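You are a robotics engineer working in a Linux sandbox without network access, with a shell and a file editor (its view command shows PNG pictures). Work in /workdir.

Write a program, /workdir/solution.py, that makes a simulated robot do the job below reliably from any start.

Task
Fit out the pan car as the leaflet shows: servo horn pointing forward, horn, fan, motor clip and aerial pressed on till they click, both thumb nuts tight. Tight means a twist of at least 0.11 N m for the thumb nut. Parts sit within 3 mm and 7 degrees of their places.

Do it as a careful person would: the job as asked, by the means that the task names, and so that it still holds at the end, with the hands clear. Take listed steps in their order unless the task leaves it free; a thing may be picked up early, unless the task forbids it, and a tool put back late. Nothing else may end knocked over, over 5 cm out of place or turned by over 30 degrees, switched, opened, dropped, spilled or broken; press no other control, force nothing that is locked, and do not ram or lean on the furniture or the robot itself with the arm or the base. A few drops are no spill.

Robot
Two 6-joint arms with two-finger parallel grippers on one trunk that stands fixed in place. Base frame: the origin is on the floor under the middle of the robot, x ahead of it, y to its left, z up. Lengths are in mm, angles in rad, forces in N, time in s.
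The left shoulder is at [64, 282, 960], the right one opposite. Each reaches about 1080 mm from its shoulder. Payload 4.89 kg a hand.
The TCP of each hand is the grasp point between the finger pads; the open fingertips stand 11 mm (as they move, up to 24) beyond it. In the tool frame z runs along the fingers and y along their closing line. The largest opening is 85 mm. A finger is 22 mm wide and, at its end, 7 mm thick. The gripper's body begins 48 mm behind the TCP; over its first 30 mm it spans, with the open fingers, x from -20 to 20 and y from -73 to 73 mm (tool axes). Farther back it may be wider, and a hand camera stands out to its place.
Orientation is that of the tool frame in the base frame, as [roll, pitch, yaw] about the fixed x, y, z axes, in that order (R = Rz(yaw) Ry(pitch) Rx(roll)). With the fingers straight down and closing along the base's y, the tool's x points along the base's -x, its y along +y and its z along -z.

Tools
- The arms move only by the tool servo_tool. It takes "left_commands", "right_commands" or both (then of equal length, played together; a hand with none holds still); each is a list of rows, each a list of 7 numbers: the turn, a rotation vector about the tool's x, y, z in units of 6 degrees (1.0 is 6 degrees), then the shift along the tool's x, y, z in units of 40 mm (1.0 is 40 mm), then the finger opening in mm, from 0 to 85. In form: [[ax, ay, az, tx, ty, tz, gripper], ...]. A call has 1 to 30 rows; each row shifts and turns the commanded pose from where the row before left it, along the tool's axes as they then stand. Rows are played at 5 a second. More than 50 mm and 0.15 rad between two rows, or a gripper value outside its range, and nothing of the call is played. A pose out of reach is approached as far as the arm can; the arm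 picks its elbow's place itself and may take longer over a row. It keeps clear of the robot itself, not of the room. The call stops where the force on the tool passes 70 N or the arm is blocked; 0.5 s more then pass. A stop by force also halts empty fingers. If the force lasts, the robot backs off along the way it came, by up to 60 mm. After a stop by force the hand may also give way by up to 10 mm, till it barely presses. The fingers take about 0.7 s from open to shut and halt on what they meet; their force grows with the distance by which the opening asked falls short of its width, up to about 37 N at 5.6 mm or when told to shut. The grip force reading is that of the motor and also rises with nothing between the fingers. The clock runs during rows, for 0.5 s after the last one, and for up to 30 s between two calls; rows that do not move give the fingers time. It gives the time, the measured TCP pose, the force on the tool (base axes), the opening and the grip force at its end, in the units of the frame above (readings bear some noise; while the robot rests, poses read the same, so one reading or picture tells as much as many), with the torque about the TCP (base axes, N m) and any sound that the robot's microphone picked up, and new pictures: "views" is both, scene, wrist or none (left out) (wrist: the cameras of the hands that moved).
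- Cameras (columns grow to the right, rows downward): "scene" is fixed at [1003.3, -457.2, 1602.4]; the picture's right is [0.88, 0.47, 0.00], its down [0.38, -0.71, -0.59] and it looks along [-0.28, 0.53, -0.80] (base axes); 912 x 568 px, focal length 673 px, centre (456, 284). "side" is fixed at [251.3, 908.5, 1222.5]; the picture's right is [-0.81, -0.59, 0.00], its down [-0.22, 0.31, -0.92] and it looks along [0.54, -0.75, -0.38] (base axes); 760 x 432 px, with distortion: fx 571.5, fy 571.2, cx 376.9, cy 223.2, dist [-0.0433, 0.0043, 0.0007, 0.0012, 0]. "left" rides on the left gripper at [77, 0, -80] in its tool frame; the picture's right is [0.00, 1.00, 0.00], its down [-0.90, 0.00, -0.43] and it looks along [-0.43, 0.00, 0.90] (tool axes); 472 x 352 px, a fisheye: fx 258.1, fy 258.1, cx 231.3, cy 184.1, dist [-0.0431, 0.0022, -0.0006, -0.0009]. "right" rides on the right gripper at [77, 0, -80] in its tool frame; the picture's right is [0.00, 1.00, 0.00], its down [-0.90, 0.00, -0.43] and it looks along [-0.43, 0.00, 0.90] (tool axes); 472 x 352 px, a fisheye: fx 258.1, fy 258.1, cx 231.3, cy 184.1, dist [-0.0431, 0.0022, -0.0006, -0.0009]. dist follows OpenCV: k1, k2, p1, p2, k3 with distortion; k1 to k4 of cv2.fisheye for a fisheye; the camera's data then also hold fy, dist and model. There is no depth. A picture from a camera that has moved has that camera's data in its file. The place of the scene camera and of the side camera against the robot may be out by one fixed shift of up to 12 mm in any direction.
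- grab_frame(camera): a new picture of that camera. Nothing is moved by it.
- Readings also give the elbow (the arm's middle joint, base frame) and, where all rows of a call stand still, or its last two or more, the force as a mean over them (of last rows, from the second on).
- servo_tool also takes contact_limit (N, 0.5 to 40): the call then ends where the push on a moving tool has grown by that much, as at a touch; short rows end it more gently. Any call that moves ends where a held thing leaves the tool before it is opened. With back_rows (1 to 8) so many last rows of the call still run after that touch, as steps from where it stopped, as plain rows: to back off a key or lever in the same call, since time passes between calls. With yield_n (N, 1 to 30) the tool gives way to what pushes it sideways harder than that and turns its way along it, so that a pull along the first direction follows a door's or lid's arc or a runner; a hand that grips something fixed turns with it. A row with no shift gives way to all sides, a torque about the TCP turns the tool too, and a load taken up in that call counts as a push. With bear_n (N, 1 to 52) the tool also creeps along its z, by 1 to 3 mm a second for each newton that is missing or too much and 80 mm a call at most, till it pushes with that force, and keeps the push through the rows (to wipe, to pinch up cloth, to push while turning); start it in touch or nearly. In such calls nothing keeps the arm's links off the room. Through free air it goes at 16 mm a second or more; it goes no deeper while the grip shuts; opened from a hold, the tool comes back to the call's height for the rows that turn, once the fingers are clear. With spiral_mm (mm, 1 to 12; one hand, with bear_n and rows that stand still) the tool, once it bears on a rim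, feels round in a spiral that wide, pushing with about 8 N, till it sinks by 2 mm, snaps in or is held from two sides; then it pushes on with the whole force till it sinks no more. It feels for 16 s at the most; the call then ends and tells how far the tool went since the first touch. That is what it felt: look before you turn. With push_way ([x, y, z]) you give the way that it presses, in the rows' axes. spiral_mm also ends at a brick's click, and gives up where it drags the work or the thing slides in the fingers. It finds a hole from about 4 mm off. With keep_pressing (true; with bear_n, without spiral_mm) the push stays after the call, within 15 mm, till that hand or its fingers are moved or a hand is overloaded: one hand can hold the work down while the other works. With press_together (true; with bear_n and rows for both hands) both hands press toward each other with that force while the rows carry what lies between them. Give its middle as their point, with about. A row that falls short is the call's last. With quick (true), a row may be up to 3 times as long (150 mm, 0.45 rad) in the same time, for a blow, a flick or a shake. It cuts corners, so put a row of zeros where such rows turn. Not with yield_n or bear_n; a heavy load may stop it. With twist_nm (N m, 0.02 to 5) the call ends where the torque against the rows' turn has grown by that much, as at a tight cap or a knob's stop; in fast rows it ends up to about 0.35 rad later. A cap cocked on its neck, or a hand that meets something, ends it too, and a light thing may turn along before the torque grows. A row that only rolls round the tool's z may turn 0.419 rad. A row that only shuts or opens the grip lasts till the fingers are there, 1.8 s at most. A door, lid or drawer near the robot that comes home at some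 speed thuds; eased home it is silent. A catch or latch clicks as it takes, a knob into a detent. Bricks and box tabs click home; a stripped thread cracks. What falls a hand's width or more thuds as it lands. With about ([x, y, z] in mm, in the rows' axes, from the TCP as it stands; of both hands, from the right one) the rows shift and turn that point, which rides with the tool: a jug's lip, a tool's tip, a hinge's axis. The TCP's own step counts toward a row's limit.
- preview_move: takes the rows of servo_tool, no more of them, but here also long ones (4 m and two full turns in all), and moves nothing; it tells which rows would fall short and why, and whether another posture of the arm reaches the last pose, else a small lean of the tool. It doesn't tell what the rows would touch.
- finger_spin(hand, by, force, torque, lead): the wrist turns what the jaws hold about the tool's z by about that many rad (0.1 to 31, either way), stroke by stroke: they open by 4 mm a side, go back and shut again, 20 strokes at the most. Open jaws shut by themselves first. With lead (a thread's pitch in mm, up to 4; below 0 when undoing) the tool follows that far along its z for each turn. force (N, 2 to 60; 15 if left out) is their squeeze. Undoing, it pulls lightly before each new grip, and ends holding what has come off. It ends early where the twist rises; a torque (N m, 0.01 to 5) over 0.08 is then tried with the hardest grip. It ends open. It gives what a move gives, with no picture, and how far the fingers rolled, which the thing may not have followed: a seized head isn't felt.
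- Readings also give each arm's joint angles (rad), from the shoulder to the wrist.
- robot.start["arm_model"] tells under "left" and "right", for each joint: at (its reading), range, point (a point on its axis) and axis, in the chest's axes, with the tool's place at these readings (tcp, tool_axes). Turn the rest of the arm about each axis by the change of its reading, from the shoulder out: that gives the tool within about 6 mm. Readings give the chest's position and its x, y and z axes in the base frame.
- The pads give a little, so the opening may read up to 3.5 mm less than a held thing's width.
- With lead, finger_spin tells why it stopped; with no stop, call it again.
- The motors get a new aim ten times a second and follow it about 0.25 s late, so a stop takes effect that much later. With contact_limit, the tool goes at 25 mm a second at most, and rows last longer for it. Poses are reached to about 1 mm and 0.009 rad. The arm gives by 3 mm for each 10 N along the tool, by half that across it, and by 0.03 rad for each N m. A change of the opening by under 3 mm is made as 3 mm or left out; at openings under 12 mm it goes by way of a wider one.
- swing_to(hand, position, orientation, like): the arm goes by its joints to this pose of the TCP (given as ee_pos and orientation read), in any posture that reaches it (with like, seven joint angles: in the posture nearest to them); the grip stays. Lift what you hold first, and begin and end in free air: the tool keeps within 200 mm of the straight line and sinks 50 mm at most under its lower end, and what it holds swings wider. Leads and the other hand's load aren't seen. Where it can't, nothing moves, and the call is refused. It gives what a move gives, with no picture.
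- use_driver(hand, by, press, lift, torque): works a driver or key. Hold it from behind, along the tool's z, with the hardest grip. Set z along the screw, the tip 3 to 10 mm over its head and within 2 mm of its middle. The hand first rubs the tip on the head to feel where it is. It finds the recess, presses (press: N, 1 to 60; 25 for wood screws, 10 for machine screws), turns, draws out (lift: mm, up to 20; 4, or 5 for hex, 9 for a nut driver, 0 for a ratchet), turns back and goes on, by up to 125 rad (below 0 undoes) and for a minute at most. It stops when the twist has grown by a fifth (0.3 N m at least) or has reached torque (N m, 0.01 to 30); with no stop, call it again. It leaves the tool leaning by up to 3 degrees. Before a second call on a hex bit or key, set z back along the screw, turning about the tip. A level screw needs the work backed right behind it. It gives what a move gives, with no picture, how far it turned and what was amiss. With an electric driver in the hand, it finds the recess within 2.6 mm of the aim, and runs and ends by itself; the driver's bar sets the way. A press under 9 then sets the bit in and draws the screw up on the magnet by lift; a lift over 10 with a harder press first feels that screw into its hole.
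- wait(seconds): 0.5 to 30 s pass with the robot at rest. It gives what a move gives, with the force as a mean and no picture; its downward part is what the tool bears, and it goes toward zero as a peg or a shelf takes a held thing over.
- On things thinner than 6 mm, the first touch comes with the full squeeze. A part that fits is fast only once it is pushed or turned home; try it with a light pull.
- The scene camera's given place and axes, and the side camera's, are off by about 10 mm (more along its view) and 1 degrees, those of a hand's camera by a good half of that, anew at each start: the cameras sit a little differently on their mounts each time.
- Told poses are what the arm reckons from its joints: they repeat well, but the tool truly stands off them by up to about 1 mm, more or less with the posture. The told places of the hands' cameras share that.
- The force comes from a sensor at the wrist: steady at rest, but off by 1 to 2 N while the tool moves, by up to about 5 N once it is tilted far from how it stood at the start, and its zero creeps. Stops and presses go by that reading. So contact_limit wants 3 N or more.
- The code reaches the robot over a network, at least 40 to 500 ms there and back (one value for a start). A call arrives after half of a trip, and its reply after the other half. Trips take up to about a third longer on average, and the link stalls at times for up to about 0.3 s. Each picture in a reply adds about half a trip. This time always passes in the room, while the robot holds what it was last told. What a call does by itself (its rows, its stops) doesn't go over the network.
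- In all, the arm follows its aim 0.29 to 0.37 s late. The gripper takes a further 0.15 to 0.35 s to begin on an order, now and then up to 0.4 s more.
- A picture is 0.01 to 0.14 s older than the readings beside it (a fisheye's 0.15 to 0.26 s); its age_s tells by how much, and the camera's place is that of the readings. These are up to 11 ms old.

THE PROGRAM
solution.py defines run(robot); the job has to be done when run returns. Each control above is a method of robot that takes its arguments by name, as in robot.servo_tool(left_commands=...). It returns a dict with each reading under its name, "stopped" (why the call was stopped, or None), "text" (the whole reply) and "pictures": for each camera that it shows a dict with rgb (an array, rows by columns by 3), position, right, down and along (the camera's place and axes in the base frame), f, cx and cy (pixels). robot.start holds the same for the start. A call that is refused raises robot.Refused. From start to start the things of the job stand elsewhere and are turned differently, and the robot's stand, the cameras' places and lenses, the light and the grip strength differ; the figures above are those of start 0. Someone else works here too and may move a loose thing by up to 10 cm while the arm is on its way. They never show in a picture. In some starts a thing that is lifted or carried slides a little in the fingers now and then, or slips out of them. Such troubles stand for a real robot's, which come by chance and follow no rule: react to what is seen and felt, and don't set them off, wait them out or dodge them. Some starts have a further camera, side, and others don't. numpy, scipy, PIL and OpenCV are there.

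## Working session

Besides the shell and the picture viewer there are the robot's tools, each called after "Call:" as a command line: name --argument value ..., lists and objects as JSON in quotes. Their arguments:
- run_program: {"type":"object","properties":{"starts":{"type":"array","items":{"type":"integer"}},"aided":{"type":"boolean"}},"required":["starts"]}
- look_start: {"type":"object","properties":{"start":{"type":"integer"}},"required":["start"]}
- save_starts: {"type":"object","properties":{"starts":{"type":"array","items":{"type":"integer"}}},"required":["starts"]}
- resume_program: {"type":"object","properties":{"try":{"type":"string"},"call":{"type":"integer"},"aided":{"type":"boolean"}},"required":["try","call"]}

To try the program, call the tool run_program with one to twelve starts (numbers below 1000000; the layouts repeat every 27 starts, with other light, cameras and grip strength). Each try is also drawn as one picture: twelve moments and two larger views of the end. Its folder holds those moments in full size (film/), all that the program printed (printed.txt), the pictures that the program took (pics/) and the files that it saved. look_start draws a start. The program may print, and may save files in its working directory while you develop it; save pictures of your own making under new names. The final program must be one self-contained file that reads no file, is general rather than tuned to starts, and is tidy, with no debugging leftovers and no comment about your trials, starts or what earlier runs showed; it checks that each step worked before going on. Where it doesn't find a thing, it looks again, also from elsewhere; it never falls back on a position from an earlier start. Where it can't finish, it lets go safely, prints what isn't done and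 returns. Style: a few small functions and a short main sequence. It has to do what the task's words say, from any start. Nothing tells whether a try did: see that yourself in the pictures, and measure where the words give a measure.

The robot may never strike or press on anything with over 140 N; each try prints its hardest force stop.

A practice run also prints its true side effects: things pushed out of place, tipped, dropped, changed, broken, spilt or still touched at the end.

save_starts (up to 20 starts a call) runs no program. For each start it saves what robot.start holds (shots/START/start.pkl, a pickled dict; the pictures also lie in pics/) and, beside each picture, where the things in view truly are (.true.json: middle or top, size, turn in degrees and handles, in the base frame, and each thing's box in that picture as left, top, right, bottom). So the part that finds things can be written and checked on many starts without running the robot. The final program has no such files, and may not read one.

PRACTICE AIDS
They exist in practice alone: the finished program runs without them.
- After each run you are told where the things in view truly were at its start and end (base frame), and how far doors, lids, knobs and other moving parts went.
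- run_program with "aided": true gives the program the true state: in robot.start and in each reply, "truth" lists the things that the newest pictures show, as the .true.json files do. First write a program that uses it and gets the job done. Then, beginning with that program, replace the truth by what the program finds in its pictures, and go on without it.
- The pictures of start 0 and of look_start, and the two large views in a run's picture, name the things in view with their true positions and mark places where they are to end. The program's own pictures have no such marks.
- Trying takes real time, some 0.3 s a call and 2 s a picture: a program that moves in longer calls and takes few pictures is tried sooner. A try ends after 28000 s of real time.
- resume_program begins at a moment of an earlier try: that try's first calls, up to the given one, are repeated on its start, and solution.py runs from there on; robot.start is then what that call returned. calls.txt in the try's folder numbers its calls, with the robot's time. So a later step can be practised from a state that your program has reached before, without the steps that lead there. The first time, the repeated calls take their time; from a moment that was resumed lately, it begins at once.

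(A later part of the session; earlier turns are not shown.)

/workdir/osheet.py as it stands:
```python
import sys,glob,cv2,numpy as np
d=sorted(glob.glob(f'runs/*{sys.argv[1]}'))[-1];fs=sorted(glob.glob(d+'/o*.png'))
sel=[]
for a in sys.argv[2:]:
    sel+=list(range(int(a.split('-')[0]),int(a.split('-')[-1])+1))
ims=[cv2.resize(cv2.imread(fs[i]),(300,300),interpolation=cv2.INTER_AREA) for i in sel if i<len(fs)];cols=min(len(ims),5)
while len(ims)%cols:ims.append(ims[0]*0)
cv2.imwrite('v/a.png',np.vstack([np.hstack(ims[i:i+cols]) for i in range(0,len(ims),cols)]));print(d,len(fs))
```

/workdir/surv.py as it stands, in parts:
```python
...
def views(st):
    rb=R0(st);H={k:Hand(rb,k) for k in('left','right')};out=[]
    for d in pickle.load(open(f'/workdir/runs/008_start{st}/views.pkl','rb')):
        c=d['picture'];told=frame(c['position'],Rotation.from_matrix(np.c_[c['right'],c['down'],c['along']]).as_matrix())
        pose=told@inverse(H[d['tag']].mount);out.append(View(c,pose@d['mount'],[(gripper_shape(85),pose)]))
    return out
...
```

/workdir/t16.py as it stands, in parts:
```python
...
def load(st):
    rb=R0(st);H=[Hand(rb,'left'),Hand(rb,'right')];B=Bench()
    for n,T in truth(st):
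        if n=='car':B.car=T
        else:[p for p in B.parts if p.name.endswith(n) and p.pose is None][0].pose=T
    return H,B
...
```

```bash
cd /workdir; ls runs | tail -12; for s in 3 4 5; do echo "--- $s"; sed -n '/== left thumb/,$p' runs/017_start$s/dev.txt | grep -E "==|seated|spiral|rolled|TROUBLE|hold" | sed 's/  */ /g' | cut -c1-420 | head -24; done
```

```text
013_start22
014_start22
015_start22
016_start0
016_start18
016_start23
017_start1
017_start2
017_start3
017_start4
017_start5
017_start6
--- 3
== left thumb nut
 hold 0.59 [-0.1 -0.2 0. ] [ 0. -0. 0.08] truth off (tool) [-0.7 -0.6 -0.5]
 hold 0.54 [-0.01 -0. 0.01] [-0. -0.02 0. ] truth off (tool) [-0.5 0.3 -0.1]
 seated [0. 0. 4.43]
 #219 t645.0 l 0 at [795.2 112.6 812. ] err [-0. -1.1 -2.5] F [-0.6 1. -0.4] w 28.5 fingers rolled: 17.994 | strokes: 7
 #220 t706.3 l 0 at [796. 113.7 810.4] err [ 0.8 1.1 -1.6] F [-1.2 1.1 1. ] w 28.5 fingers rolled: 16.232 | strokes: 6
 #221 t740.6 l 0 at [794.7 113.8 810.3] err [-1.3 0.1 -0.1] F [-0.9 0.4 0.3] w 28.5 STOP fingers rolled: 3.543 | strokes: 4 | stopped: the twist at the wrist rose to the torque asked for
== right thumb nut
 hold 0.01 [ 0.08 0.01 -0.05] [-0. -0. -0.01] truth off (tool) [ 0.2 0.5 -0.7]
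 hold 0.55 [-0.27 0.18 0. ] [ 0. -0. 0.09] truth off (tool) [ 0.6 0.6 -0.5]
 hold 0.52 [-0.01 0. -0.01] [-0. -0.09 -0. ] truth off (tool) [-0.4 0.1 0.2]
 seated [0. 0. 3.59]
 #250 t871.8 l 0 at [913.8 108.1 814.2] err [-0.6 0.3 -0.8] F [-1. 0.9 -0.6] w 28.5 fingers rolled: 17.994 | strokes: 7
 #251 t938.7 l 0 at [914.4 108.5 815.3] err [0.6 0.4 1.1] F [-0.5 0.7 -0.7] w 0.0 STOP fingers rolled: 13.09 | strokes: 5 | stopped: the grip shut on nothing
 TROUBLE right thumb nut it does not get tight
 TROUBLE right thumb nut no grasp reaches it
 TROUBLE right thumb nut no grasp reaches it
 TROUBLE right thumb nut no grasp reaches it
 TROUBLE right thumb nut no grasp reaches it
 TROUBLE right thumb nut no grasp reaches it
 TROUBLE right thumb nut no grasp reaches it
 TROUBLE right thumb nut no grasp reaches it
 TROUBLE right thumb nut no grasp reaches it
 TROUBLE right thumb nut no grasp reaches it
--- 4
== left thumb nut
 hold 0.54 [ 0.23 -0.17 0. ] [ 0. -0. -0.] truth off (tool) [-0.2 -0.3 -0.5]
 hold 0.51 [ 0.48 -0.06 0. ] [-0. 0. -0.02] truth off (tool) [-1.4 -0. -0.5]
 hold 0.48 [-0.02 0. -0. ] [-0. 0.03 -0. ] truth off (tool) [-1.3 0.7 1. ]
 seated [0. 0. 5.96]
 #194 t603.3 l 0 at [784.7 132.1 811.3] err [ 0.2 0.6 -2.8] F [-0.3 0.4 -0.2] w 28.4 fingers rolled: 17.994 | strokes: 7
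 #195 t668.0 l 0 at [784.4 132.7 810.3] err [-0.3 0.6 -1. ] F [-0.1 0.8 -0.4] w 28.4 fingers rolled: 16.232 | strokes: 6
 #196 t702.5 l 0 at [784.3 132.9 810.5] err [-0.1 0.2 0.2] F [-0.4 0.5 0. ] w 28.4 STOP fingers rolled: 3.491 | strokes: 4 | stopped: the twist at the wrist rose to the torque asked for
== right thumb nut
 hold 0.48 [-0.27 -0.26 -0. ] [-0. -0. 0.18] truth off (tool) [-0.1 0.4 -0.5]
 hold 0.45 [-0.02 0. -0.06] [-0. -0.11 0. ] truth off (tool) [-0.3 0.2 -0.7]
 seated [0. 0. 4.51]
 #212 t803.0 l 0 at [904. 132.2 813. ] err [-0.1 0.5 -1.1] F [ 0. 1.1 -0.6] w 28.4 fingers rolled: 17.994 | strokes: 7
 #213 t865.1 l 0 at [904.6 131.5 816.4] err [ 0.6 -0.7 3.4] F [-0.6 0.8 -0.1] w 0.0 STOP fingers rolled: 13.09 | strokes: 5 | stopped: the grip shut on nothing
 TROUBLE right thumb nut it does not get tight
 TROUBLE right thumb nut no grasp reaches it
 TROUBLE right thumb nut no grasp reaches it
 TROUBLE right thumb nut no grasp reaches it
 TROUBLE right thumb nut no grasp reaches it
 TROUBLE right thumb nut no grasp reaches it
 TROUBLE right thumb nut no grasp reaches it
 TROUBLE right thumb nut no grasp reaches it
 TROUBLE right thumb nut no grasp reaches it
 TROUBLE right thumb nut no grasp reaches it
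--- 5
== left thumb nut
 hold 0.47 [ 0.66 -0.1 -0.12] [ 0. -0. 0.02] truth off (tool) [-1.5 -0.5 -0.2]
 hold 0.5 [0.83 0.02 0. ] [-0. 0. 0.01] truth off (tool) [-2.5 -0.4 -0.5]
 hold 0.46 [-0.02 -0. 0.04] [-0. 0.01 -0. ] truth off (tool) [-1.1 -0.3 0.4]
 seated [0. 0. 9.79]
 #230 t609.0 l 8 {'bear_n': 8, 'spiral_mm': 3} at [797.5 151.1 808.7] err [-1.7 -0.7 -4.8] F [ 1. -6.4 8.7] w 18.5 the left tool went since the first touch: [-1.9, -0.5, -4.4]
 spiral [-1.72 -0.66 4.99]
 #233 t674.8 l 0 at [797.5 154.6 807.4] err [ 0.7 -0.3 -1.3] F [ 1.1 0.3 -0.1] w 28.3 fingers rolled: 17.994 | strokes: 7
 #234 t704.0 l 0 at [797.9 155.2 807.4] err [0.4 0.6 0. ] F [0.8 0.2 1.5] w 0.0 STOP fingers rolled: 3.665 | strokes: 2 | stopped: the grip shut on nothing
 TROUBLE left thumb nut it does not get tight
 TROUBLE left thumb nut no grasp reaches it
 TROUBLE left thumb nut no grasp reaches it
 TROUBLE left thumb nut no grasp reaches it
 TROUBLE left thumb nut no grasp reaches it
 TROUBLE left thumb nut no grasp reaches it
 TROUBLE left thumb nut no grasp reaches it
 TROUBLE left thumb nut no grasp reaches it
 TROUBLE left thumb nut no grasp reaches it
 TROUBLE left thumb nut no grasp reaches it
 TROUBLE left thumb nut no grasp reaches it
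```

```bash
cd /workdir; sed -n '/== left thumb/,$p' runs/017_start5/dev.txt | sed 's/  */ /g' | cut -c1-260 | sed -n '1,75p' | grep -n -A16 "#22[6-9]" | head -40; grep -n -i -E "nut|car" runs/017_start5/*.txt | grep -v dev.txt | head -10 | cut -c1-300; ls runs/017_start5 | grep -v "^o" | head -40
```

```text
29: #226 t584.4 l 3 at [ 772. -148.5 812. ] err [0. 0.4 0.3] F [ 0.9 0.1 -0.5] w 18.5 
30: #227 t588.3 l 16 at [798.8 152.5 829.3] err [-0.3 0.5 -0.5] F [1.2 0. 0.2] w 18.5 
31- wide 0.58 [-1.52 -0.02 1.61] [-0.02 -1.04 -0. ]
32- hold 0.46 [-0.02 -0. 0.04] [-0. 0.01 -0. ] truth off (tool) [-1.1 -0.3 0.4]
33- car 0.32 [-0.53 -0.21 0.33 0.07 0.07 -0.2 ]
34: #228 t590.3 l 3 at [799.2 151.7 820.9] err [-0. -0.1 0.6] F [0.4 0. 0. ] w 18.5 
35: #229 t591.7 l 2 {'contact_limit': 5} at [799.4 151.6 813.5] err [ 0.2 -0.2 15.8] F [0.5 0.1 0.2] w 18.5 STOP stopped in row 2 (left hand): touch; the commanded pose now lies on the row's line, as far along as the tool got
36- seated [0. 0. 9.79]
37- #230 t609.0 l 8 {'bear_n': 8, 'spiral_mm': 3} at [797.5 151.1 808.7] err [-1.7 -0.7 -4.8] F [ 1. -6.4 8.7] w 18.5 the left tool went since the first touch: [-1.9, -0.5, -4.4]
38- spiral [-1.72 -0.66 4.99]
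39- #231 t611.2 l 3 at [797.5 151. 808.7] err [ 0. -0.1 0. ] F [ 1. 0.6 -0.5] w 26.4 
40- #232 t612.1 l 1 at [796.8 154.9 808.7] err [-0.7 3.8 -4.9] F [1.2 0.4 0.1] w 26.4 
41- #233 t674.8 l 0 at [797.5 154.6 807.4] err [ 0.7 -0.3 -1.3] F [ 1.1 0.3 -0.1] w 28.3 fingers rolled: 17.994 | strokes: 7
42- #234 t704.0 l 0 at [797.9 155.2 807.4] err [0.4 0.6 0. ] F [0.8 0.2 1.5] w 0.0 STOP fingers rolled: 3.665 | strokes: 2 | stopped: the grip shut on nothing
43- TROUBLE left thumb nut it does not get tight
44- #235 t705.3 l 3 at [797.7 155.1 849.6] err [-0.2 -0.1 -0.4] F [ 0.9 0.3 -0.4] w 26.9 
45- #236 t707.5 l 7 at [797.4 152.3 899.5] err [-0.7 0.5 -0.5] F [ 0.8 -0.1 -0.3] w 84.7 
46- find left thumb nut [0.41 0.28 0.32 0.41 0.33 0.26] [-0. 0. -0. -0. 0. 1.] [782.37 150.45 749.2 67.3 72.28 72.28]
47- TROUBLE left thumb nut no grasp reaches it
48- #237 t715.3 l 4 at [788.7 151.2 899.7] err [-0.2 0.3 -0.3] F [0.6 0.5 0.1] w 84.7 
49- find left thumb nut [0.3 0.35 0.31 0.32 0.38 0.38] [ 0. -0. 0. 0. -0. -0.] [782.52 149.81 749.2 64.88 75.74 75.74]
50- #238 t720.4 l 14 at [ 560.2 520.1 1000.7] err [0.2 0.1 0.7] F [ 0.7 -0.2 -0.4] w 84.7 
51- #239 t723.5 r 12 at [ 760.2 -259.2 950.1] err [0.2 0.8 0.1] F [-1.5 -0.9 0. ] w 84.7 
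runs/017_start5/printed.txt:1:left thumb nut: it does not get tight
runs/017_start5/printed.txt:2:left thumb nut: no grasp reaches it
runs/017_start5/printed.txt:3:left thumb nut: no grasp reaches it
runs/017_start5/printed.txt:4:left thumb nut: no grasp reaches it
runs/017_start5/printed.txt:5:left thumb nut: no grasp reaches it
runs/017_start5/printed.txt:6:left thumb nut: no grasp reaches it
runs/017_start5/printed.txt:7:left thumb nut: no grasp reaches it
runs/017_start5/printed.txt:8:left thumb nut: no grasp reaches it
runs/017_start5/printed.txt:9:left thumb nut: no grasp reaches it
runs/017_start5/printed.txt:10:left thumb nut: no grasp reaches it
calls.txt
dev.txt
film
film.png
pics
printed.txt
solution.py
state014.pkl
state027.pkl
state052.pkl
state067.pkl
state081.pkl
state094.pkl
state110.pkl
state137.pkl
state167.pkl
state180.pkl
state206.pkl
views.pkl
```

```bash
cd /workdir; sed -n '/== left thumb/,/TROUBLE/p' runs/017_start5/dev.txt | grep -E "plan|seen|hold|wide" | cut -c1-200; python3 - <<'E'
import pickle
v=pickle.load(open('runs/017_start5/views.pkl','rb'))
tags=[x['tag'] for x in v if x['tag']!='survey']
print([(i,t) for i,t in enumerate(tags)][-28:])
E
grep -h -i nut shots/0/pics/*.true.json | head; python3 -c "
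import json,glob
d=json.load(open(sorted(glob.glob('/workdir/shots/0/pics/*scene*.true.json'))[0]))
d=d if isinstance(d,list) else d.get('things',d)
for t in d:print(t['name'],t.get('centre'),t.get('size'))
"
```

```text
  plan left thumb nut 1.53 right tilts 10.0 10.0 grasp [-0.   -3.54 28.07] to [ 770. -150.  740.]
  seen 0.64 [ 0.41  0.1   0.    0.   -0.   -0.24] truth off (tool) [-0.9  0.4  0.7]
  hold 0.47 [ 0.66 -0.1  -0.12] [ 0.   -0.    0.02] truth off (tool) [-1.5 -0.5 -0.2]
  plan left thumb nut 0.18 left tilts 0.0 0.23 grasp [-0.   -0.   26.38] to [797.94 152.07 779.5 ]
  seen 0.64 [-0.68  1.98 -0.    0.    0.   -0.99] truth off (tool) [-0.8 -0.9  0.5]
  hold 0.5 [0.83 0.02 0.  ] [-0.    0.    0.01] truth off (tool) [-2.5 -0.4 -0.5]
  wide 0.58 [-1.52 -0.02  1.61] [-0.02 -1.04 -0.  ]
  hold 0.46 [-0.02 -0.    0.04] [-0.    0.01 -0.  ] truth off (tool) [-1.1 -0.3  0.4]
[(57, 'hold'), (58, 'car'), (59, 'car'), (60, 'check'), (61, 'seen'), (62, 'hold'), (63, 'seen'), (64, 'hold'), (65, 'hold'), (66, 'car'), (67, 'car'), (68, 'check'), (69, 'seen'), (70, 'hold'), (71, 'seen'), (72, 'hold'), (73, 'hold'), (74, 'car'), (75, 'again'), (76, 'again'), (77, 'again'), (78, 'again'), (79, 'again'), (80, 'again'), (81, 'again'), (82, 'again'), (83, 'again'), (84, 'again')]
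{"time_s": 0.0, "things": [{"name": "pan car chassis", "centre": [845.0, 216.0, 769.0], "size": [347.0, 196.0, 58.0], "yaw": -90.0, "tilt": 0, "foot_top_z": [740.0, 798.0], "box": [76, 167, 282, 277]}, {"name": "steering servo", "centre": [689.0, 465.0, 761.0], "size": [20.0, 54.0, 43.0], "yaw": 0.0, "tilt": 0, "foot_top_z": [740.0, 783.0], "box": [320, 127, 355, 146]}, {"name": "radio receiver", "centre": [666.0, 105.0, 748.0], "size": [36.0, 24.0, 16.0], "yaw": 16.0, "tilt": 0, "foot_top_z": [740.0, 756.0], "box": [92, 107, 119, 137]}, {"name": "speed controller", "centre": [670.0, 22.0, 752.0], "size": [38.0, 32.0, 24.0], "yaw": 169.0, "tilt": 0, "foot_top_z": [740.0, 764.0], "box": [55, 114, 78, 143]}, {"name": "lap transponder", "centre": [977.0, 362.0, 747.0], "size": [18.0, 22.0, 14.0], "yaw": -42.0, "tilt": 0, "foot_top_z": [740.0, 754.0], "box": [254, 267, 266, 280]}, {"name": "short race battery", "centre": [892.0, -10.0, 752.0], "size": [47.0, 96.0, 25.0], "yaw": -89.0, "tilt": 0, "foot_top_z": [740.0, 765.0], "box": [61, 212, 98, 259]}, {"name": "battery strap", "centre": [865.0, -122.0, 745.0], "size": [16.0, 136.0, 10.0], "yaw": 172.0, "tilt": 0, "foot_top_z": [740.0, 750.0], "box": [23, 210, 65, 228]}, {"name": "foam bumper", "centre": [950.0, 497.0, 749.0], "size": [38.0, 132.0, 18.0], "yaw": -77.0, "tilt": 0, "foot_top_z": [740.0, 758.0]}, {"name": "bumper brace", "centre": [824.0, 545.0, 744.0], "size": [18.0, 80.0, 9.0], "yaw": 153.0, "tilt": 0, "foot_top_z": [740.0, 749.0], "box": [342, 194, 375, 220]}, {"name": "brushless motor", "centre": [742.0, -211.0, 758.0], "size": [36.0, 64.0, 36.0], "yaw": -38.0, "tilt": 0, "foot_top_z": [740.0, 776.0], "box": [-11, 157, 12, 184]}, {"name": "servo horn", "centre": [986.0, 206.0, 745.0], "size": [31.0, 14.0, 11.0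], "yaw": -107.0, "tilt": 0, "foot_top_z": [740.0, 751.0], "box": [175, 270, 191, 278]}, {"name": "cooling fan", "centre": [805.0, -136.0, 745.0], "size": [30.0, 30.0, 10.0], "yaw": -153.0, "tilt": 0, "foot_top_z": [740.0, 750.0], "box": [23, 187, 37, 205]}, {"name": "motor clip", "centre": [631.0, 219.0, 747.0], "size": [47.0, 14.0, 25.0], "yaw": 76.0, "tilt": 90, "foot_top_z": [740.0, 754.0], "box": [156, 81, 190, 103]}, {"name": "aerial mast", "centre": [704.0, 525.0, 782.0], "size": [15.0, 15.0, 84.0], "yaw": -120.0, "tilt": 0, "foot_top_z": [740.0, 824.0], "box": [359, 139, 389, 164]}, {"name": "thumb nut", "centre": [933.0, -103.0, 746.0], "size": [19.0, 19.0, 13.0], "yaw": -33.0, "tilt": 0, "foot_top_z": [740.0, 753.0], "box": [52, 240, 61, 250]}, {"name": "thumb nut", "centre": [912.0, -200.0, 746.0], "size": [19.0, 19.0, 13.0], "yaw": -70.0, "tilt": 0, "foot_top_z": [740.0, 753.0], "box": [24, 228, 32, 238]}]}
{"time_s": 0.0, "things": [{"name": "pan car chassis", "centre": [845.0, 216.0, 769.0], "size": [347.0, 196.0, 58.0], "yaw": -90.0, "tilt": 0, "foot_top_z": [740.0, 798.0], "box": [380, 211, 492, 310]}, {"name": "steering servo", "centre": [689.0, 465.0, 761.0], "size": [20.0, 54.0, 43.0], "yaw": 0.0, "tilt": 0, "foot_top_z": [740.0, 783.0], "box": [499, 189, 508, 202]}, {"name": "radio receiver", "centre": [666.0, 105.0, 748.0], "size": [36.0, 24.0, 16.0], "yaw": 16.0, "tilt": 0, "foot_top_z": [740.0, 756.0], "box": [436, 175, 450, 198]}, {"name": "speed controller", "centre": [670.0, 22.0, 752.0], "size": [38.0, 32.0, 24.0], "yaw": 169.0, "tilt": 0, "foot_top_z": [740.0, 764.0], "box": [404, 175, 427, 202]}, {"name": "lap transponder", "centre": [977.0, 362.0, 747.0], "size": [18.0, 22.0, 14.0], "yaw": -42.0, "tilt": 0, "foot_top_z": [740.0, 754.0]}, {"name":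 "short race battery", "centre": [892.0, -10.0, 752.0], "size": [47.0, 96.0, 25.0], "yaw": -89.0, "tilt": 0, "foot_top_z": [740.0, 765.0], "box": [363, 262, 389, 290]}, {"name": "battery strap", "centre": [865.0, -122.0, 745.0], "size": [16.0, 136.0, 10.0], "yaw": 172.0, "tilt": 0, "foot_top_z": [740.0, 750.0], "box": [290, 271, 324, 286]}, {"name": "foam bumper", "centre": [950.0, 497.0, 749.0], "size": [38.0, 132.0, 18.0], "yaw": -77.0, "tilt": 0, "foot_top_z": [740.0, 758.0], "box": [465, 248, 485, 283]}, {"name": "bumper brace", "centre": [824.0, 545.0, 744.0], "size": [18.0, 80.0, 9.0], "yaw": 153.0, "tilt": 0, "foot_top_z": [740.0, 749.0], "box": [492, 223, 502, 238]}, {"name": "brushless motor", "centre": [742.0, -211.0, 758.0], "size": [36.0, 64.0, 36.0], "yaw": -38.0, "tilt": 0, "foot_top_z": [740.0, 776.0], "box": [268, 214, 309, 251]}, {"name": "servo horn", "centre": [986.0, 206.0, 745.0], "size": [31.0, 14.0, 11.0], "yaw": -107.0, "tilt": 0, "foot_top_z": [740.0, 751.0], "box": [413, 288, 423, 296]}, {"name": "cooling fan", "centre": [805.0, -136.0, 745.0], "size": [30.0, 30.0, 10.0], "yaw": -153.0, "tilt": 0, "foot_top_z": [740.0, 750.0], "box": [314, 250, 322, 263]}, {"name": "motor clip", "centre": [631.0, 219.0, 747.0], "size": [47.0, 14.0, 25.0], "yaw": 76.0, "tilt": 90, "foot_top_z": [740.0, 754.0], "box": [469, 162, 482, 178]}, {"name": "aerial mast", "centre": [704.0, 525.0, 782.0], "size": [15.0, 15.0, 84.0], "yaw": -120.0, "tilt": 0, "foot_top_z": [740.0, 824.0]}, {"name": "thumb nut", "centre": [933.0, -103.0, 746.0], "size": [19.0, 19.0, 13.0], "yaw": -33.0, "tilt": 0, "foot_top_z": [740.0, 753.0], "box": [319, 296, 330, 306]}, {"name": "thumb nut", "centre": [912.0, -200.0, 746.0], "size": [19.0, 19.0, 13.0], "yaw": -70.0, "tilt": 0, "foot_top_z":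 [740.0, 753.0], "box": [278, 294, 288, 304]}]}
{"time_s": 0.0, "things": [{"name": "pan car chassis", "centre": [845.0, 216.0, 769.0], "size": [347.0, 196.0, 58.0], "yaw": -90.0, "tilt": 0, "foot_top_z": [740.0, 798.0], "box": [460, 177, 651, 371]}, {"name": "steering servo", "centre": [689.0, 465.0, 761.0], "size": [20.0, 54.0, 43.0], "yaw": 0.0, "tilt": 0, "foot_top_z": [740.0, 783.0], "box": [526, 125, 547, 154]}, {"name": "radio receiver", "centre": [666.0, 105.0, 748.0], "size": [36.0, 24.0, 16.0], "yaw": 16.0, "tilt": 0, "foot_top_z": [740.0, 756.0], "box": [420, 264, 445, 284]}, {"name": "speed controller", "centre": [670.0, 22.0, 752.0], "size": [38.0, 32.0, 24.0], "yaw": 169.0, "tilt": 0, "foot_top_z": [740.0, 764.0], "box": [393, 297, 425, 328]}, {"name": "lap transponder", "centre": [977.0, 362.0, 747.0], "size": [18.0, 22.0, 14.0], "yaw": -42.0, "tilt": 0, "foot_top_z": [740.0, 754.0], "box": [659, 227, 678, 243]}, {"name": "short race battery", "centre": [892.0, -10.0, 752.0], "size": [47.0, 96.0, 25.0], "yaw": -89.0, "tilt": 0, "foot_top_z": [740.0, 765.0], "box": [496, 359, 572, 419]}, {"name": "battery strap", "centre": [865.0, -122.0, 745.0], "size": [16.0, 136.0, 10.0], "yaw": 172.0, "tilt": 0, "foot_top_z": [740.0, 750.0], "box": [448, 410, 512, 492]}, {"name": "foam bumper", "centre": [950.0, 497.0, 749.0], "size": [38.0, 132.0, 18.0], "yaw": -77.0, "tilt": 0, "foot_top_z": [740.0, 758.0], "box": [638, 165, 716, 195]}, {"name": "bumper brace", "centre": [824.0, 545.0, 744.0], "size": [18.0, 80.0, 9.0], "yaw": 153.0, "tilt": 0, "foot_top_z": [740.0, 749.0], "box": [600, 130, 636, 154]}, {"name": "brushless motor", "centre": [742.0, -211.0, 758.0], "size": [36.0, 64.0, 36.0], "yaw": -38.0, "tilt": 0, "foot_top_z": [740.0, 776.0], "box": [339, 442, 393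, 483]}, {"name": "servo horn", "centre": [986.0, 206.0, 745.0], "size": [31.0, 14.0, 11.0], "yaw": -107.0, "tilt": 0, "foot_top_z": [740.0, 751.0], "box": [636, 299, 651, 314]}, {"name": "cooling fan", "centre": [805.0, -136.0, 745.0], "size": [30.0, 30.0, 10.0], "yaw": -153.0, "tilt": 0, "foot_top_z": [740.0, 750.0], "box": [425, 426, 448, 450]}, {"name": "motor clip", "centre": [631.0, 219.0, 747.0], "size": [47.0, 14.0, 25.0], "yaw": 76.0, "tilt": 90, "foot_top_z": [740.0, 754.0], "box": [432, 206, 456, 229]}, {"name": "aerial mast", "centre": [704.0, 525.0, 782.0], "size": [15.0, 15.0, 84.0], "yaw": -120.0, "tilt": 0, "foot_top_z": [740.0, 824.0], "box": [551, 93, 562, 132]}, {"name": "thumb nut", "centre": [933.0, -103.0, 746.0], "size": [19.0, 19.0, 13.0], "yaw": -33.0, "tilt": 0, "foot_top_z": [740.0, 753.0], "box": [526, 450, 541, 466]}, {"name": "thumb nut", "centre": [912.0, -200.0, 746.0], "size": [19.0, 19.0, 13.0], "yaw": -70.0, "tilt": 0, "foot_top_z": [740.0, 753.0], "box": [479, 507, 494, 524]}]}
{"time_s": 0.0, "things": [{"name": "pan car chassis", "centre": [845.0, 216.0, 769.0], "size": [347.0, 196.0, 58.0], "yaw": -90.0, "tilt": 0, "foot_top_z": [740.0, 798.0], "box": [232, 217, 427, 329]}, {"name": "steering servo", "centre": [689.0, 465.0, 761.0], "size": [20.0, 54.0, 43.0], "yaw": 0.0, "tilt": 0, "foot_top_z": [740.0, 783.0], "box": [280, 357, 317, 397]}, {"name": "radio receiver", "centre": [666.0, 105.0, 748.0], "size": [36.0, 24.0, 16.0], "yaw": 16.0, "tilt": 0, "foot_top_z": [740.0, 756.0], "box": [437, 275, 460, 291]}, {"name": "speed controller", "centre": [670.0, 22.0, 752.0], "size": [38.0, 32.0, 24.0], "yaw": 169.0, "tilt": 0, "foot_top_z": [740.0, 764.0], "box": [455, 254, 481, 275]}, {"name": "lap transponder", "centre": [977.0, 362.0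, 747.0], "size": [18.0, 22.0, 14.0], "yaw": -42.0, "tilt": 0, "foot_top_z": [740.0, 754.0], "box": [210, 283, 224, 296]}, {"name": "short race battery", "centre": [892.0, -10.0, 752.0], "size": [47.0, 96.0, 25.0], "yaw": -89.0, "tilt": 0, "foot_top_z": [740.0, 765.0], "box": [359, 217, 406, 244]}, {"name": "battery strap", "centre": [865.0, -122.0, 745.0], "size": [16.0, 136.0, 10.0], "yaw": 172.0, "tilt": 0, "foot_top_z": [740.0, 750.0], "box": [405, 214, 441, 231]}, {"name": "foam bumper", "centre": [950.0, 497.0, 749.0], "size": [38.0, 132.0, 18.0], "yaw": -77.0, "tilt": 0, "foot_top_z": [740.0, 758.0], "box": [126, 309, 201, 344]}, {"name": "bumper brace", "centre": [824.0, 545.0, 744.0], "size": [18.0, 80.0, 9.0], "yaw": 153.0, "tilt": 0, "foot_top_z": [740.0, 749.0], "box": [153, 363, 216, 391]}, {"name": "brushless motor", "centre": [742.0, -211.0, 758.0], "size": [36.0, 64.0, 36.0], "yaw": -38.0, "tilt": 0, "foot_top_z": [740.0, 776.0], "box": [473, 207, 504, 225]}, {"name": "servo horn", "centre": [986.0, 206.0, 745.0], "size": [31.0, 14.0, 11.0], "yaw": -107.0, "tilt": 0, "foot_top_z": [740.0, 751.0], "box": [269, 253, 285, 263]}, {"name": "cooling fan", "centre": [805.0, -136.0, 745.0], "size": [30.0, 30.0, 10.0], "yaw": -153.0, "tilt": 0, "foot_top_z": [740.0, 750.0], "box": [439, 221, 453, 230]}, {"name": "motor clip", "centre": [631.0, 219.0, 747.0], "size": [47.0, 14.0, 25.0], "yaw": 76.0, "tilt": 90, "foot_top_z": [740.0, 754.0], "box": [423, 309, 449, 329]}, {"name": "aerial mast", "centre": [704.0, 525.0, 782.0], "size": [15.0, 15.0, 84.0], "yaw": -120.0, "tilt": 0, "foot_top_z": [740.0, 824.0], "box": [251, 348, 265, 410]}, {"name": "thumb nut", "centre": [933.0, -103.0, 746.0], "size": [19.0, 19.0, 13.0], "yaw": -33.0, "tilt": 0, "foot_top_z": [740.0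, 753.0], "box": [385, 212, 394, 220]}, {"name": "thumb nut", "centre": [912.0, -200.0, 746.0], "size": [19.0, 19.0, 13.0], "yaw": -70.0, "tilt": 0, "foot_top_z": [740.0, 753.0], "box": [416, 203, 424, 210]}]}
pan car chassis [845.0, 216.0, 769.0] [347.0, 196.0, 58.0]
steering servo [689.0, 465.0, 761.0] [20.0, 54.0, 43.0]
radio receiver [666.0, 105.0, 748.0] [36.0, 24.0, 16.0]
speed controller [670.0, 22.0, 752.0] [38.0, 32.0, 24.0]
lap transponder [977.0, 362.0, 747.0] [18.0, 22.0, 14.0]
short race battery [892.0, -10.0, 752.0] [47.0, 96.0, 25.0]
battery strap [865.0, -122.0, 745.0] [16.0, 136.0, 10.0]
foam bumper [950.0, 497.0, 749.0] [38.0, 132.0, 18.0]
bumper brace [824.0, 545.0, 744.0] [18.0, 80.0, 9.0]
brushless motor [742.0, -211.0, 758.0] [36.0, 64.0, 36.0]
servo horn [986.0, 206.0, 745.0] [31.0, 14.0, 11.0]
cooling fan [805.0, -136.0, 745.0] [30.0, 30.0, 10.0]
motor clip [631.0, 219.0, 747.0] [47.0, 14.0, 25.0]
aerial mast [704.0, 525.0, 782.0] [15.0, 15.0, 84.0]
thumb nut [933.0, -103.0, 746.0] [19.0, 19.0, 13.0]
thumb nut [912.0, -200.0, 746.0] [19.0, 19.0, 13.0]
```

```bash
cd /workdir; python3 osheet.py 017_start5 69-73
```

```text
runs/017_start5 85
```

View /workdir/v/a.png

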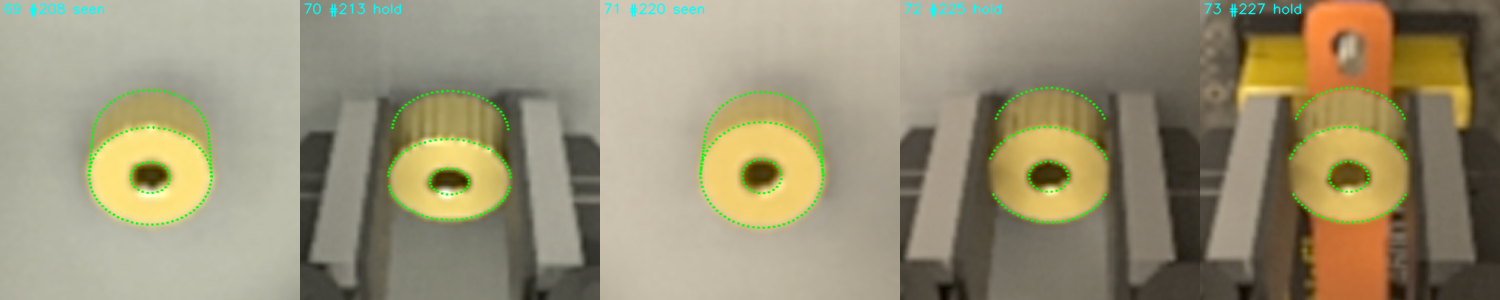

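```bash
cd /workdir; for f in runs/01[4-7]_start*/dev.txt; do if grep -q "held thing left" $f; then echo "--- $f"; grep -B5 -A1 "held thing left" $f | sed 's/  */ /g' | cut -c1-210; fi; done; for s in 2 6; do echo "=== $s"; grep -E "^==|TROUBLE" runs/017_start$s/dev.txt | tr '\n' ';' | cut -c1-600; echo; done
```

```text
--- runs/016_start0/dev.txt
 #236 t606.8 l 2 at [ 649.6 -149.1 794. ] err [ 1.3 -0.3 1.6] F [-0.6 0.7 0.2] w 28.8 
 #237 t608.4 l 2 {'contact_limit': 8} at [ 649.7 -149.1 774.1] err [ 1.4 -0.3 1.7] F [-0.2 0.8 0.3] w 28.8 
 #238 t610.4 l 3 at [ 649.7 -149.1 774.3] err [ 1.4 -0.3 1.9] F [-0.2 0.8 0.7] w 18.7 
 #239 t611.6 l 2 at [ 649.7 -149.1 774.3] err [ 1.4 -0.3 1.9] F [-0.3 0.5 0.6] w 18.7 
 hold 0.55 [-0.42 0.14 0. ] [-0. -0. -0.03] truth off (tool) [-2.5 0.2 -0.5]
 #240 t613.0 l 3 at [ 649.6 -149.4 816.3] err [ 0.7 -0.5 -1.8] F [-0.5 0.4 -0.2] w 0.0 STOP stopped in row 3 (left hand): the held thing left the tool; the commanded pose is now the measured one
 TROUBLE left thumb nut stopped in row 3 (left hand): the held thing left the tool; the commanded pose is now the measured one
 #241 t614.4 l 3 at [ 649.6 -149.4 849.9] err [ 0.7 -0.5 -0.1] F [ 0. 0.6 -0.4] w 0.0 
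--
 #266 t830.4 r 3 at [ 911.6 -199.9 772.6] err [0.4 0.1 0.2] F [-0.2 -0.1 0.3] w 18.7 
 #267 t831.6 r 2 at [ 911.6 -199.9 772.6] err [0.4 0.1 0.2] F [-0.2 0. 0.4] w 18.7 
 hold 0.56 [ 0.21 -0.02 0. ] [ 0. -0. 0.02] truth off (tool) [ 0. -0. -0.5]
 #268 t833.1 r 3 at [ 911.6 -200. 817.5] err [ 0.2 -0.1 0. ] F [0.4 0.1 0. ] w 18.7 
 #269 t835.6 r 8 at [ 650. -150.8 791.1] err [-0.3 -0.9 0.6] F [ 0.1 0. -0.2] w 18.7 
 #270 t837.0 r 2 {'contact_limit': 4} at [ 650.3 -150.6 773.2] err [-0. -0.7 3.7] F [ 0.3 -0.2 0.3] w 0.0 STOP stopped in row 2 (right hand): the held thing left the tool; the commanded pose is now the measured
 TROUBLE right thumb nut stopped in row 2 (right hand): the held thing left the tool; the commanded pose is now the measured one
 #271 t838.5 r 4 at [ 650.4 -150.4 849.9] err [ 0.1 -0.5 -0.1] F [ 0.2 0.1 -1. ] w 0.0 
--- runs/016_start18/dev.txt
 #277 t959.4 l 10 at [939.4 320.8 837.3] err [-0.2 0.2 0. ] F [ 0.6 0.7 -0.4] w 34.9 
 hold 0.25 [-0.2 0.04 0.04] [-0. 0.04 0.09] truth off (tool) [ 0.5 -3.2 0.1]
 wide 0.26 [-0.39 0. 0.44] [-0.02 -0.04 0.03]
 car 0.39 [ 0.39 -0.48 -0.44 0.04 0.01 0.03]
 #278 t961.3 l 3 at [940. 321.3 828.9] err [0.2 0.3 0.1] F [ 0.7 0.6 -0.3] w 34.9 
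 #279 t964.0 l 3 {'contact_limit': 5} at [940.2 321.2 776.3] err [0.4 0.2 5.5] F [ 0.9 1.1 -0.1] w 34.9 STOP stopped in row 3 (left hand): the held thing left the tool; the commanded pose is now the measured on
 TROUBLE foam bumper stopped in row 3 (left hand): the held thing left the tool; the commanded pose is now the measured one
 #280 t965.5 l 4 at [939.9 321.1 850.4] err [0.1 0.1 0.4] F [ 0.4 0.4 -0.8] w 34.9 
--- runs/016_start23/dev.txt
 #175 t461.9 r 2 at [1096. -202.2 786.1] err [-0. 0. 0.4] F [0.7 0.1 0.1] w 61.2 
 #176 t463.4 r 2 {'contact_limit': 8} at [1096.1 -202.3 766.4] err [ 0.1 -0.1 0.7] F [0.6 0.4 0.4] w 61.2 
 #177 t465.6 r 3 at [1096.8 -202.2 771.6] err [0.8 0. 5.9] F [-1.1 -0.1 8.5] w 17.2 
 #178 t466.7 r 2 at [1096.8 -202.2 771.6] err [0. 0. 0.] F [-1.3 0.2 8.7] w 17.2 
 hold 0.6 [ 2.66 -2.03 3.2 ] [ 14.14 0.1 -11.69] truth off (tool) [ 0.1 -0.9 0.1]
 #179 t468.0 r 3 at [1096.6 -202.4 808.5] err [-0.2 -0.2 -8.1] F [0.4 0.5 0.7] w 0.0 STOP stopped in row 3 (right hand): the held thing left the tool; the commanded pose is now the measured one
 TROUBLE strap stopped in row 3 (right hand): the held thing left the tool; the commanded pose is now the measured one
 #180 t469.4 r 3 at [1096.6 -201.9 849.8] err [-0.2 0.3 -0.2] F [0.8 0.6 0.2] w 0.0 
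--
 #292 t1020.3 l 10 at [896.6 324.5 836.4] err [ 0.3 -0.5 -0.1] F [0.4 0.8 0.1] w 34.8 
 hold 0.19 [-0.15 -0. 0.05] [-0.01 0.23 0.01] truth off (tool) [-0.2 -2.2 0.9]
 wide 0.22 [-0.85 -0.04 1.07] [-0.03 -0.04 0.04]
 car 0.37 [ 0.25 0.88 0.08 0.06 -0. -0.13]
 #293 t1022.2 l 3 at [895.8 324.9 828.8] err [ 0.2 -0.3 0.2] F [ 0.7 0.5 -0.3] w 34.8 
 #294 t1023.9 l 3 {'contact_limit': 5} at [896.4 325.3 801.2] err [ 0.8 0.1 30.6] F [-0.2 1.7 0.8] w 34.8 STOP stopped in row 2 (left hand): the held thing left the tool; the commanded pose is now the measured 
 TROUBLE foam bumper stopped in row 2 (left hand): the held thing left the tool; the commanded pose is now the measured one
 #295 t1025.2 l 3 at [896.4 325.1 850.2] err [ 0.8 -0.1 0.2] F [-0.2 1. 0. ] w 35.2 
--
 #308 t1050.7 l 10 at [895.9 324.7 836.5] err [ 0.2 -0.5 0.2] F [0.9 0.5 0.4] w 34.8 
 hold 0.22 [-0.35 -0.03 -0.01] [ 0. -0.06 -0.12] truth off (tool) [ 0.4 -1.4 0.2]
 wide 0.21 [-1.18 0. 0.07] [-0.02 0.46 0.04]
 car 0.37 [-0.37 -0.55 0.12 -0. 0.01 0.03]
 #309 t1052.6 l 3 at [896.2 324.8 828.7] err [ 0.4 -0.1 0.3] F [-0.1 0.3 0.6] w 34.8 
 #310 t1054.7 l 3 {'contact_limit': 5} at [895.9 325. 790.7] err [ 0.1 0.1 20.3] F [0.4 1.5 0.2] w 34.8 STOP stopped in row 2 (left hand): the held thing left the tool; the commanded pose is now the measured on
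 TROUBLE foam bumper stopped in row 2 (left hand): the held thing left the tool; the commanded pose is now the measured one
 #311 t1056.1 l 3 at [896.1 324.9 850.2] err [ 0.3 -0. 0.2] F [ 0.2 0.5 -0.3] w 34.8 
--
 #324 t1081.7 l 10 at [896.7 324.3 836.2] err [ 0.1 -0.6 -0.4] F [-0.1 0.7 0.2] w 34.8 
 hold 0.21 [-0.11 0.01 0.01] [ 0.01 -0.03 -0.01] truth off (tool) [ 0.6 -2.1 0. ]
 wide 0.24 [-0.97 -0. 0.58] [-0.02 -0.04 0.03]
 car 0.36 [ 0.09 -0.31 -0.24 -0.01 -0.03 0.07]
 #325 t1083.6 l 3 at [897. 324.4 828.5] err [ 0.4 -0.6 0.1] F [0. 0.7 0.5] w 34.8 
 #326 t1085.0 l 3 {'contact_limit': 5} at [897.2 324.9 809.4] err [ 0.6 -0.1 39. ] F [ 0.7 1.2 -0.1] w 34.8 STOP stopped in row 2 (left hand): the held thing left the tool; the commanded pose is now the measure
 TROUBLE foam bumper stopped in row 2 (left hand): the held thing left the tool; the commanded pose is now the measured one
 #327 t1086.3 l 3 at [896.6 324.8 850. ] err [-0. -0.2 0. ] F [ 0.1 0.8 -0.1] w 34.8 
--
 #340 t1111.9 l 10 at [896.6 325. 836. ] err [ 0.4 -0.1 -0.3] F [ 0.6 1.5 -0.2] w 34.8 
 hold 0.2 [-0.08 -0.01 -0. ] [-0.01 -0.01 -0.11] truth off (tool) [ 0.8 -1.3 -1.1]
 wide 0.21 [-1.14 0. 1.49] [-0.02 -1.04 0.03]
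 car 0.37 [-0.59 0.08 -0.08 0.01 -0.03 0.1 ]
 #341 t1113.7 l 3 at [896.2 324.4 828.3] err [ 0.4 -0.1 0. ] F [0. 1. 0.7] w 34.8 
 #342 t1115.2 l 3 {'contact_limit': 5} at [895.8 324.6 806. ] err [ 0. 0.1 35.7] F [0.1 3.7 0.7] w 34.8 STOP stopped in row 2 (left hand): the held thing left the tool; the commanded pose is now the measured on
 TROUBLE foam bumper stopped in row 2 (left hand): the held thing left the tool; the commanded pose is now the measured one
Traceback (most recent call last):
--
 File "solution.py", line 762, in move
 return self.play(poses[1:] + poses[-1:] * max(rest, 2 * look), look, **options)
 ~~~~~~~~~^^^^^^^^^^^^^^^^^^^^^^^^^^^^^^^^^^^^^^^^^^^^^^^^^^^^^^^^^^^^^^^
 File "solution.py", line 753, in play
 raise Trouble(stopped)
<run_path>.Trouble: stopped in row 2 (left hand): the held thing left the tool; the commanded pose is now the measured one

--- runs/017_start2/dev.txt
 #182 t423.9 l 2 {'contact_limit': 8} at [674.8 -51.5 766.5] err [-1.4 -0.2 0.1] F [0.5 0. 0.6] w 28.1 
 #183 t425.6 l 3 at [674.8 -51.6 766.6] err [-1.4 -0.3 0.2] F [ 0.2 -0.1 1. ] w 18.8 
 #184 t426.7 l 2 at [674.8 -51.6 766.6] err [-1.4 -0.3 0.2] F [0.3 0.2 0.9] w 18.8 
 hold 0.55 [ 0.02 -0.37 -0. ] [-0. -0. 0.02] truth off (tool) [ 1.2 -0. -0.5]
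 #185 t428.1 l 3 at [674.7 -51. 811.7] err [-1. 0.4 0.2] F [ 0.6 -0.1 -0.1] w 18.8 
 #186 t430.1 l 16 at [719.1 60.4 841.8] err [ -64.3 -162.3 10.4] F [ 0.3 -0.5 0.6] w 0.0 STOP stopped in row 7 (left hand): the held thing left the tool; the commanded pose is now the measured one
 TROUBLE left thumb nut it slipped from the fingers
=== 2
== transponder;== servo;== horn;== speed controller;== receiver;== fan;== motor;== motor clip;== battery;== strap;== left thumb nut;  TROUBLE left thumb nut it slipped from the fingers;  TROUBLE left thumb nut it does not get tight;  TROUBLE left thumb nut it is not where it was;  TROUBLE left thumb nut it is not where it was;  TROUBLE left thumb nut it is not where it was;

=== 6
== transponder;== servo;== horn;== speed controller;== receiver;  TROUBLE receiver it is not where it was;
```

```bash
cd /workdir; export OMP_NUM_THREADS=1; cat t16.py | head -40; cat lib.py; cat t12.py | head -30
```

```text
from surv import *
def load(st):
    rb=R0(st);H=[Hand(rb,'left'),Hand(rb,'right')];B=Bench()
    for n,T in truth(st):
        if n=='car':B.car=T
        else:[p for p in B.parts if p.name.endswith(n) and p.pose is None][0].pose=T
    return H,B
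def draw(H,B,st):
    im=np.full((650,1150,3),60,np.uint8)
    pr=lambda p:np.stack([750-p[...,1],1200-p[...,0]],-1)
    for sh,T in B.things():
        i,c=paint(sh,T,T[:3,3]+(0,0,1e4),pr,im.shape[:2]);col=np.exp(np.linalg.solve(np.array([[0.25,0.25,0.25],[0.9,-0.9,0],[0.45,0.45,-0.9]]),(i[c>0]+PAINTS['table']).T).T)-25
        im[c>0]=np.clip(col[:,::-1]+50,0,255)
    for h in H:cv2.circle(im,tuple(map(int,pr(h.base))),924,(0,255,0),1)
    cv2.line(im,(0,590),(1150,590),(255,255,255));cv2.putText(im,str(st),(10,50),0,1.5,(0,255,255),3)
    return cv2.resize(im,None,fx=0.55,fy=0.55,interpolation=cv2.INTER_AREA)
if __name__=='__main__':
    sheet([draw(*load(int(s)),s) for s in sys.argv[1:]],3)
import glob,pickle,json,time,sys
exec(compile(''.join(open(f).read() for f in sorted(glob.glob('/workdir/src/[a-z]_*.py'))),'src','exec'))
np.set_printoptions(suppress=True,linewidth=200,precision=2)
def overlay(v,items,c,half,n=360,gam=0.7):
    c=np.asarray(c,float);d=c-v.eye[:3,3];L=np.linalg.norm(d);d/=L
    r=unit(v.eye[:3,0]-d*(d@v.eye[:3,0]));dn=np.cross(d,r);a=np.linspace(-half,half,n)
    qq=v.project(c+a[None,:,None]*r+a[:,None,None]*dn).astype(np.float32)
    im=cv2.remap(v.rgb[:,:,::-1],qq,None,cv2.INTER_CUBIC);im=(np.clip(im/230.,0,1)**gam*255).astype(np.uint8)
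    for k,(sh,T) in enumerate(items):
        try:e=Edges(v,sh,T,[o for j,o in enumerate(items) if j!=k])
        except Trouble:continue
        D=apply(T,e.points)-v.eye[:3,3];D=D[D@d>1];D=D*(L/(D@d))[:,None]
        for x,y in zip(D@r,D@dn):
            if max(abs(x),abs(y))<half:cv2.circle(im,(int(round((x+half)/2/half*(n-1)*16)),int(round((y+half)/2/half*(n-1)*16))),12,[(0,255,0),(0,255,255),(255,0,255)][k%3],-1,cv2.LINE_AA,4)
    return im
def sheet(ims,cols,name='v/a.png'):
    ims=list(ims)
    while len(ims)%cols:ims.append(ims[0]*0)
    cv2.imwrite(name,np.vstack([np.hstack(ims[i:i+cols]) for i in range(0,len(ims),cols)]))
from surv import *
DEV.log=lambda *a:None
for st in map(int,sys.argv[1:]):
    rb=R0(st);H=[Hand(rb,'left'),Hand(rb,'right')];B=Bench();B.edge=630;t=time.time();out=[]
    for n,T in truth(st):
        if n=='car':B.car=T
        else:[p for p in B.parts if p.name.endswith(n) and p.pose is None][0].pose=T
    for p in B.parts:
        if p.pose is None:out.append(p.name+' unseen');p.fitted=True;continue
        s=[]
        for k in range(4):
            try:h,g,a,b=plan(H,B,p)
            except Trouble:s.append('FAIL(%d,%d,%d)'%(*p.pose[:2,3],heading(p.pose)));break
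            sk=min(gap(a,w)[1] for w in p.twins(p.pose));s.append('%s%d>%d'%(h.side[0],round(tilt(a@g.pose)),round(tilt(b@g.pose)))+(' SK%d'%round(sk) if sk>1 else ''));p.pose=b
            if gap(b,B.seat(p))[0]<10:break
        p.fitted=True
        if s not in(['l0>0'],['r0>0','l0>0'],['l10>10'],['r10>10','l0>0'],['l20>20'],['r20>20','l0>0'],['l60>30'],['r0>0','l60>30'],['l0>0','l60>30']):out.append(p.name.split()[-1]+' '+','.join(s))
    print(st,'%.0fs'%(time.time()-t),' | '.join(out),flush=True)
```

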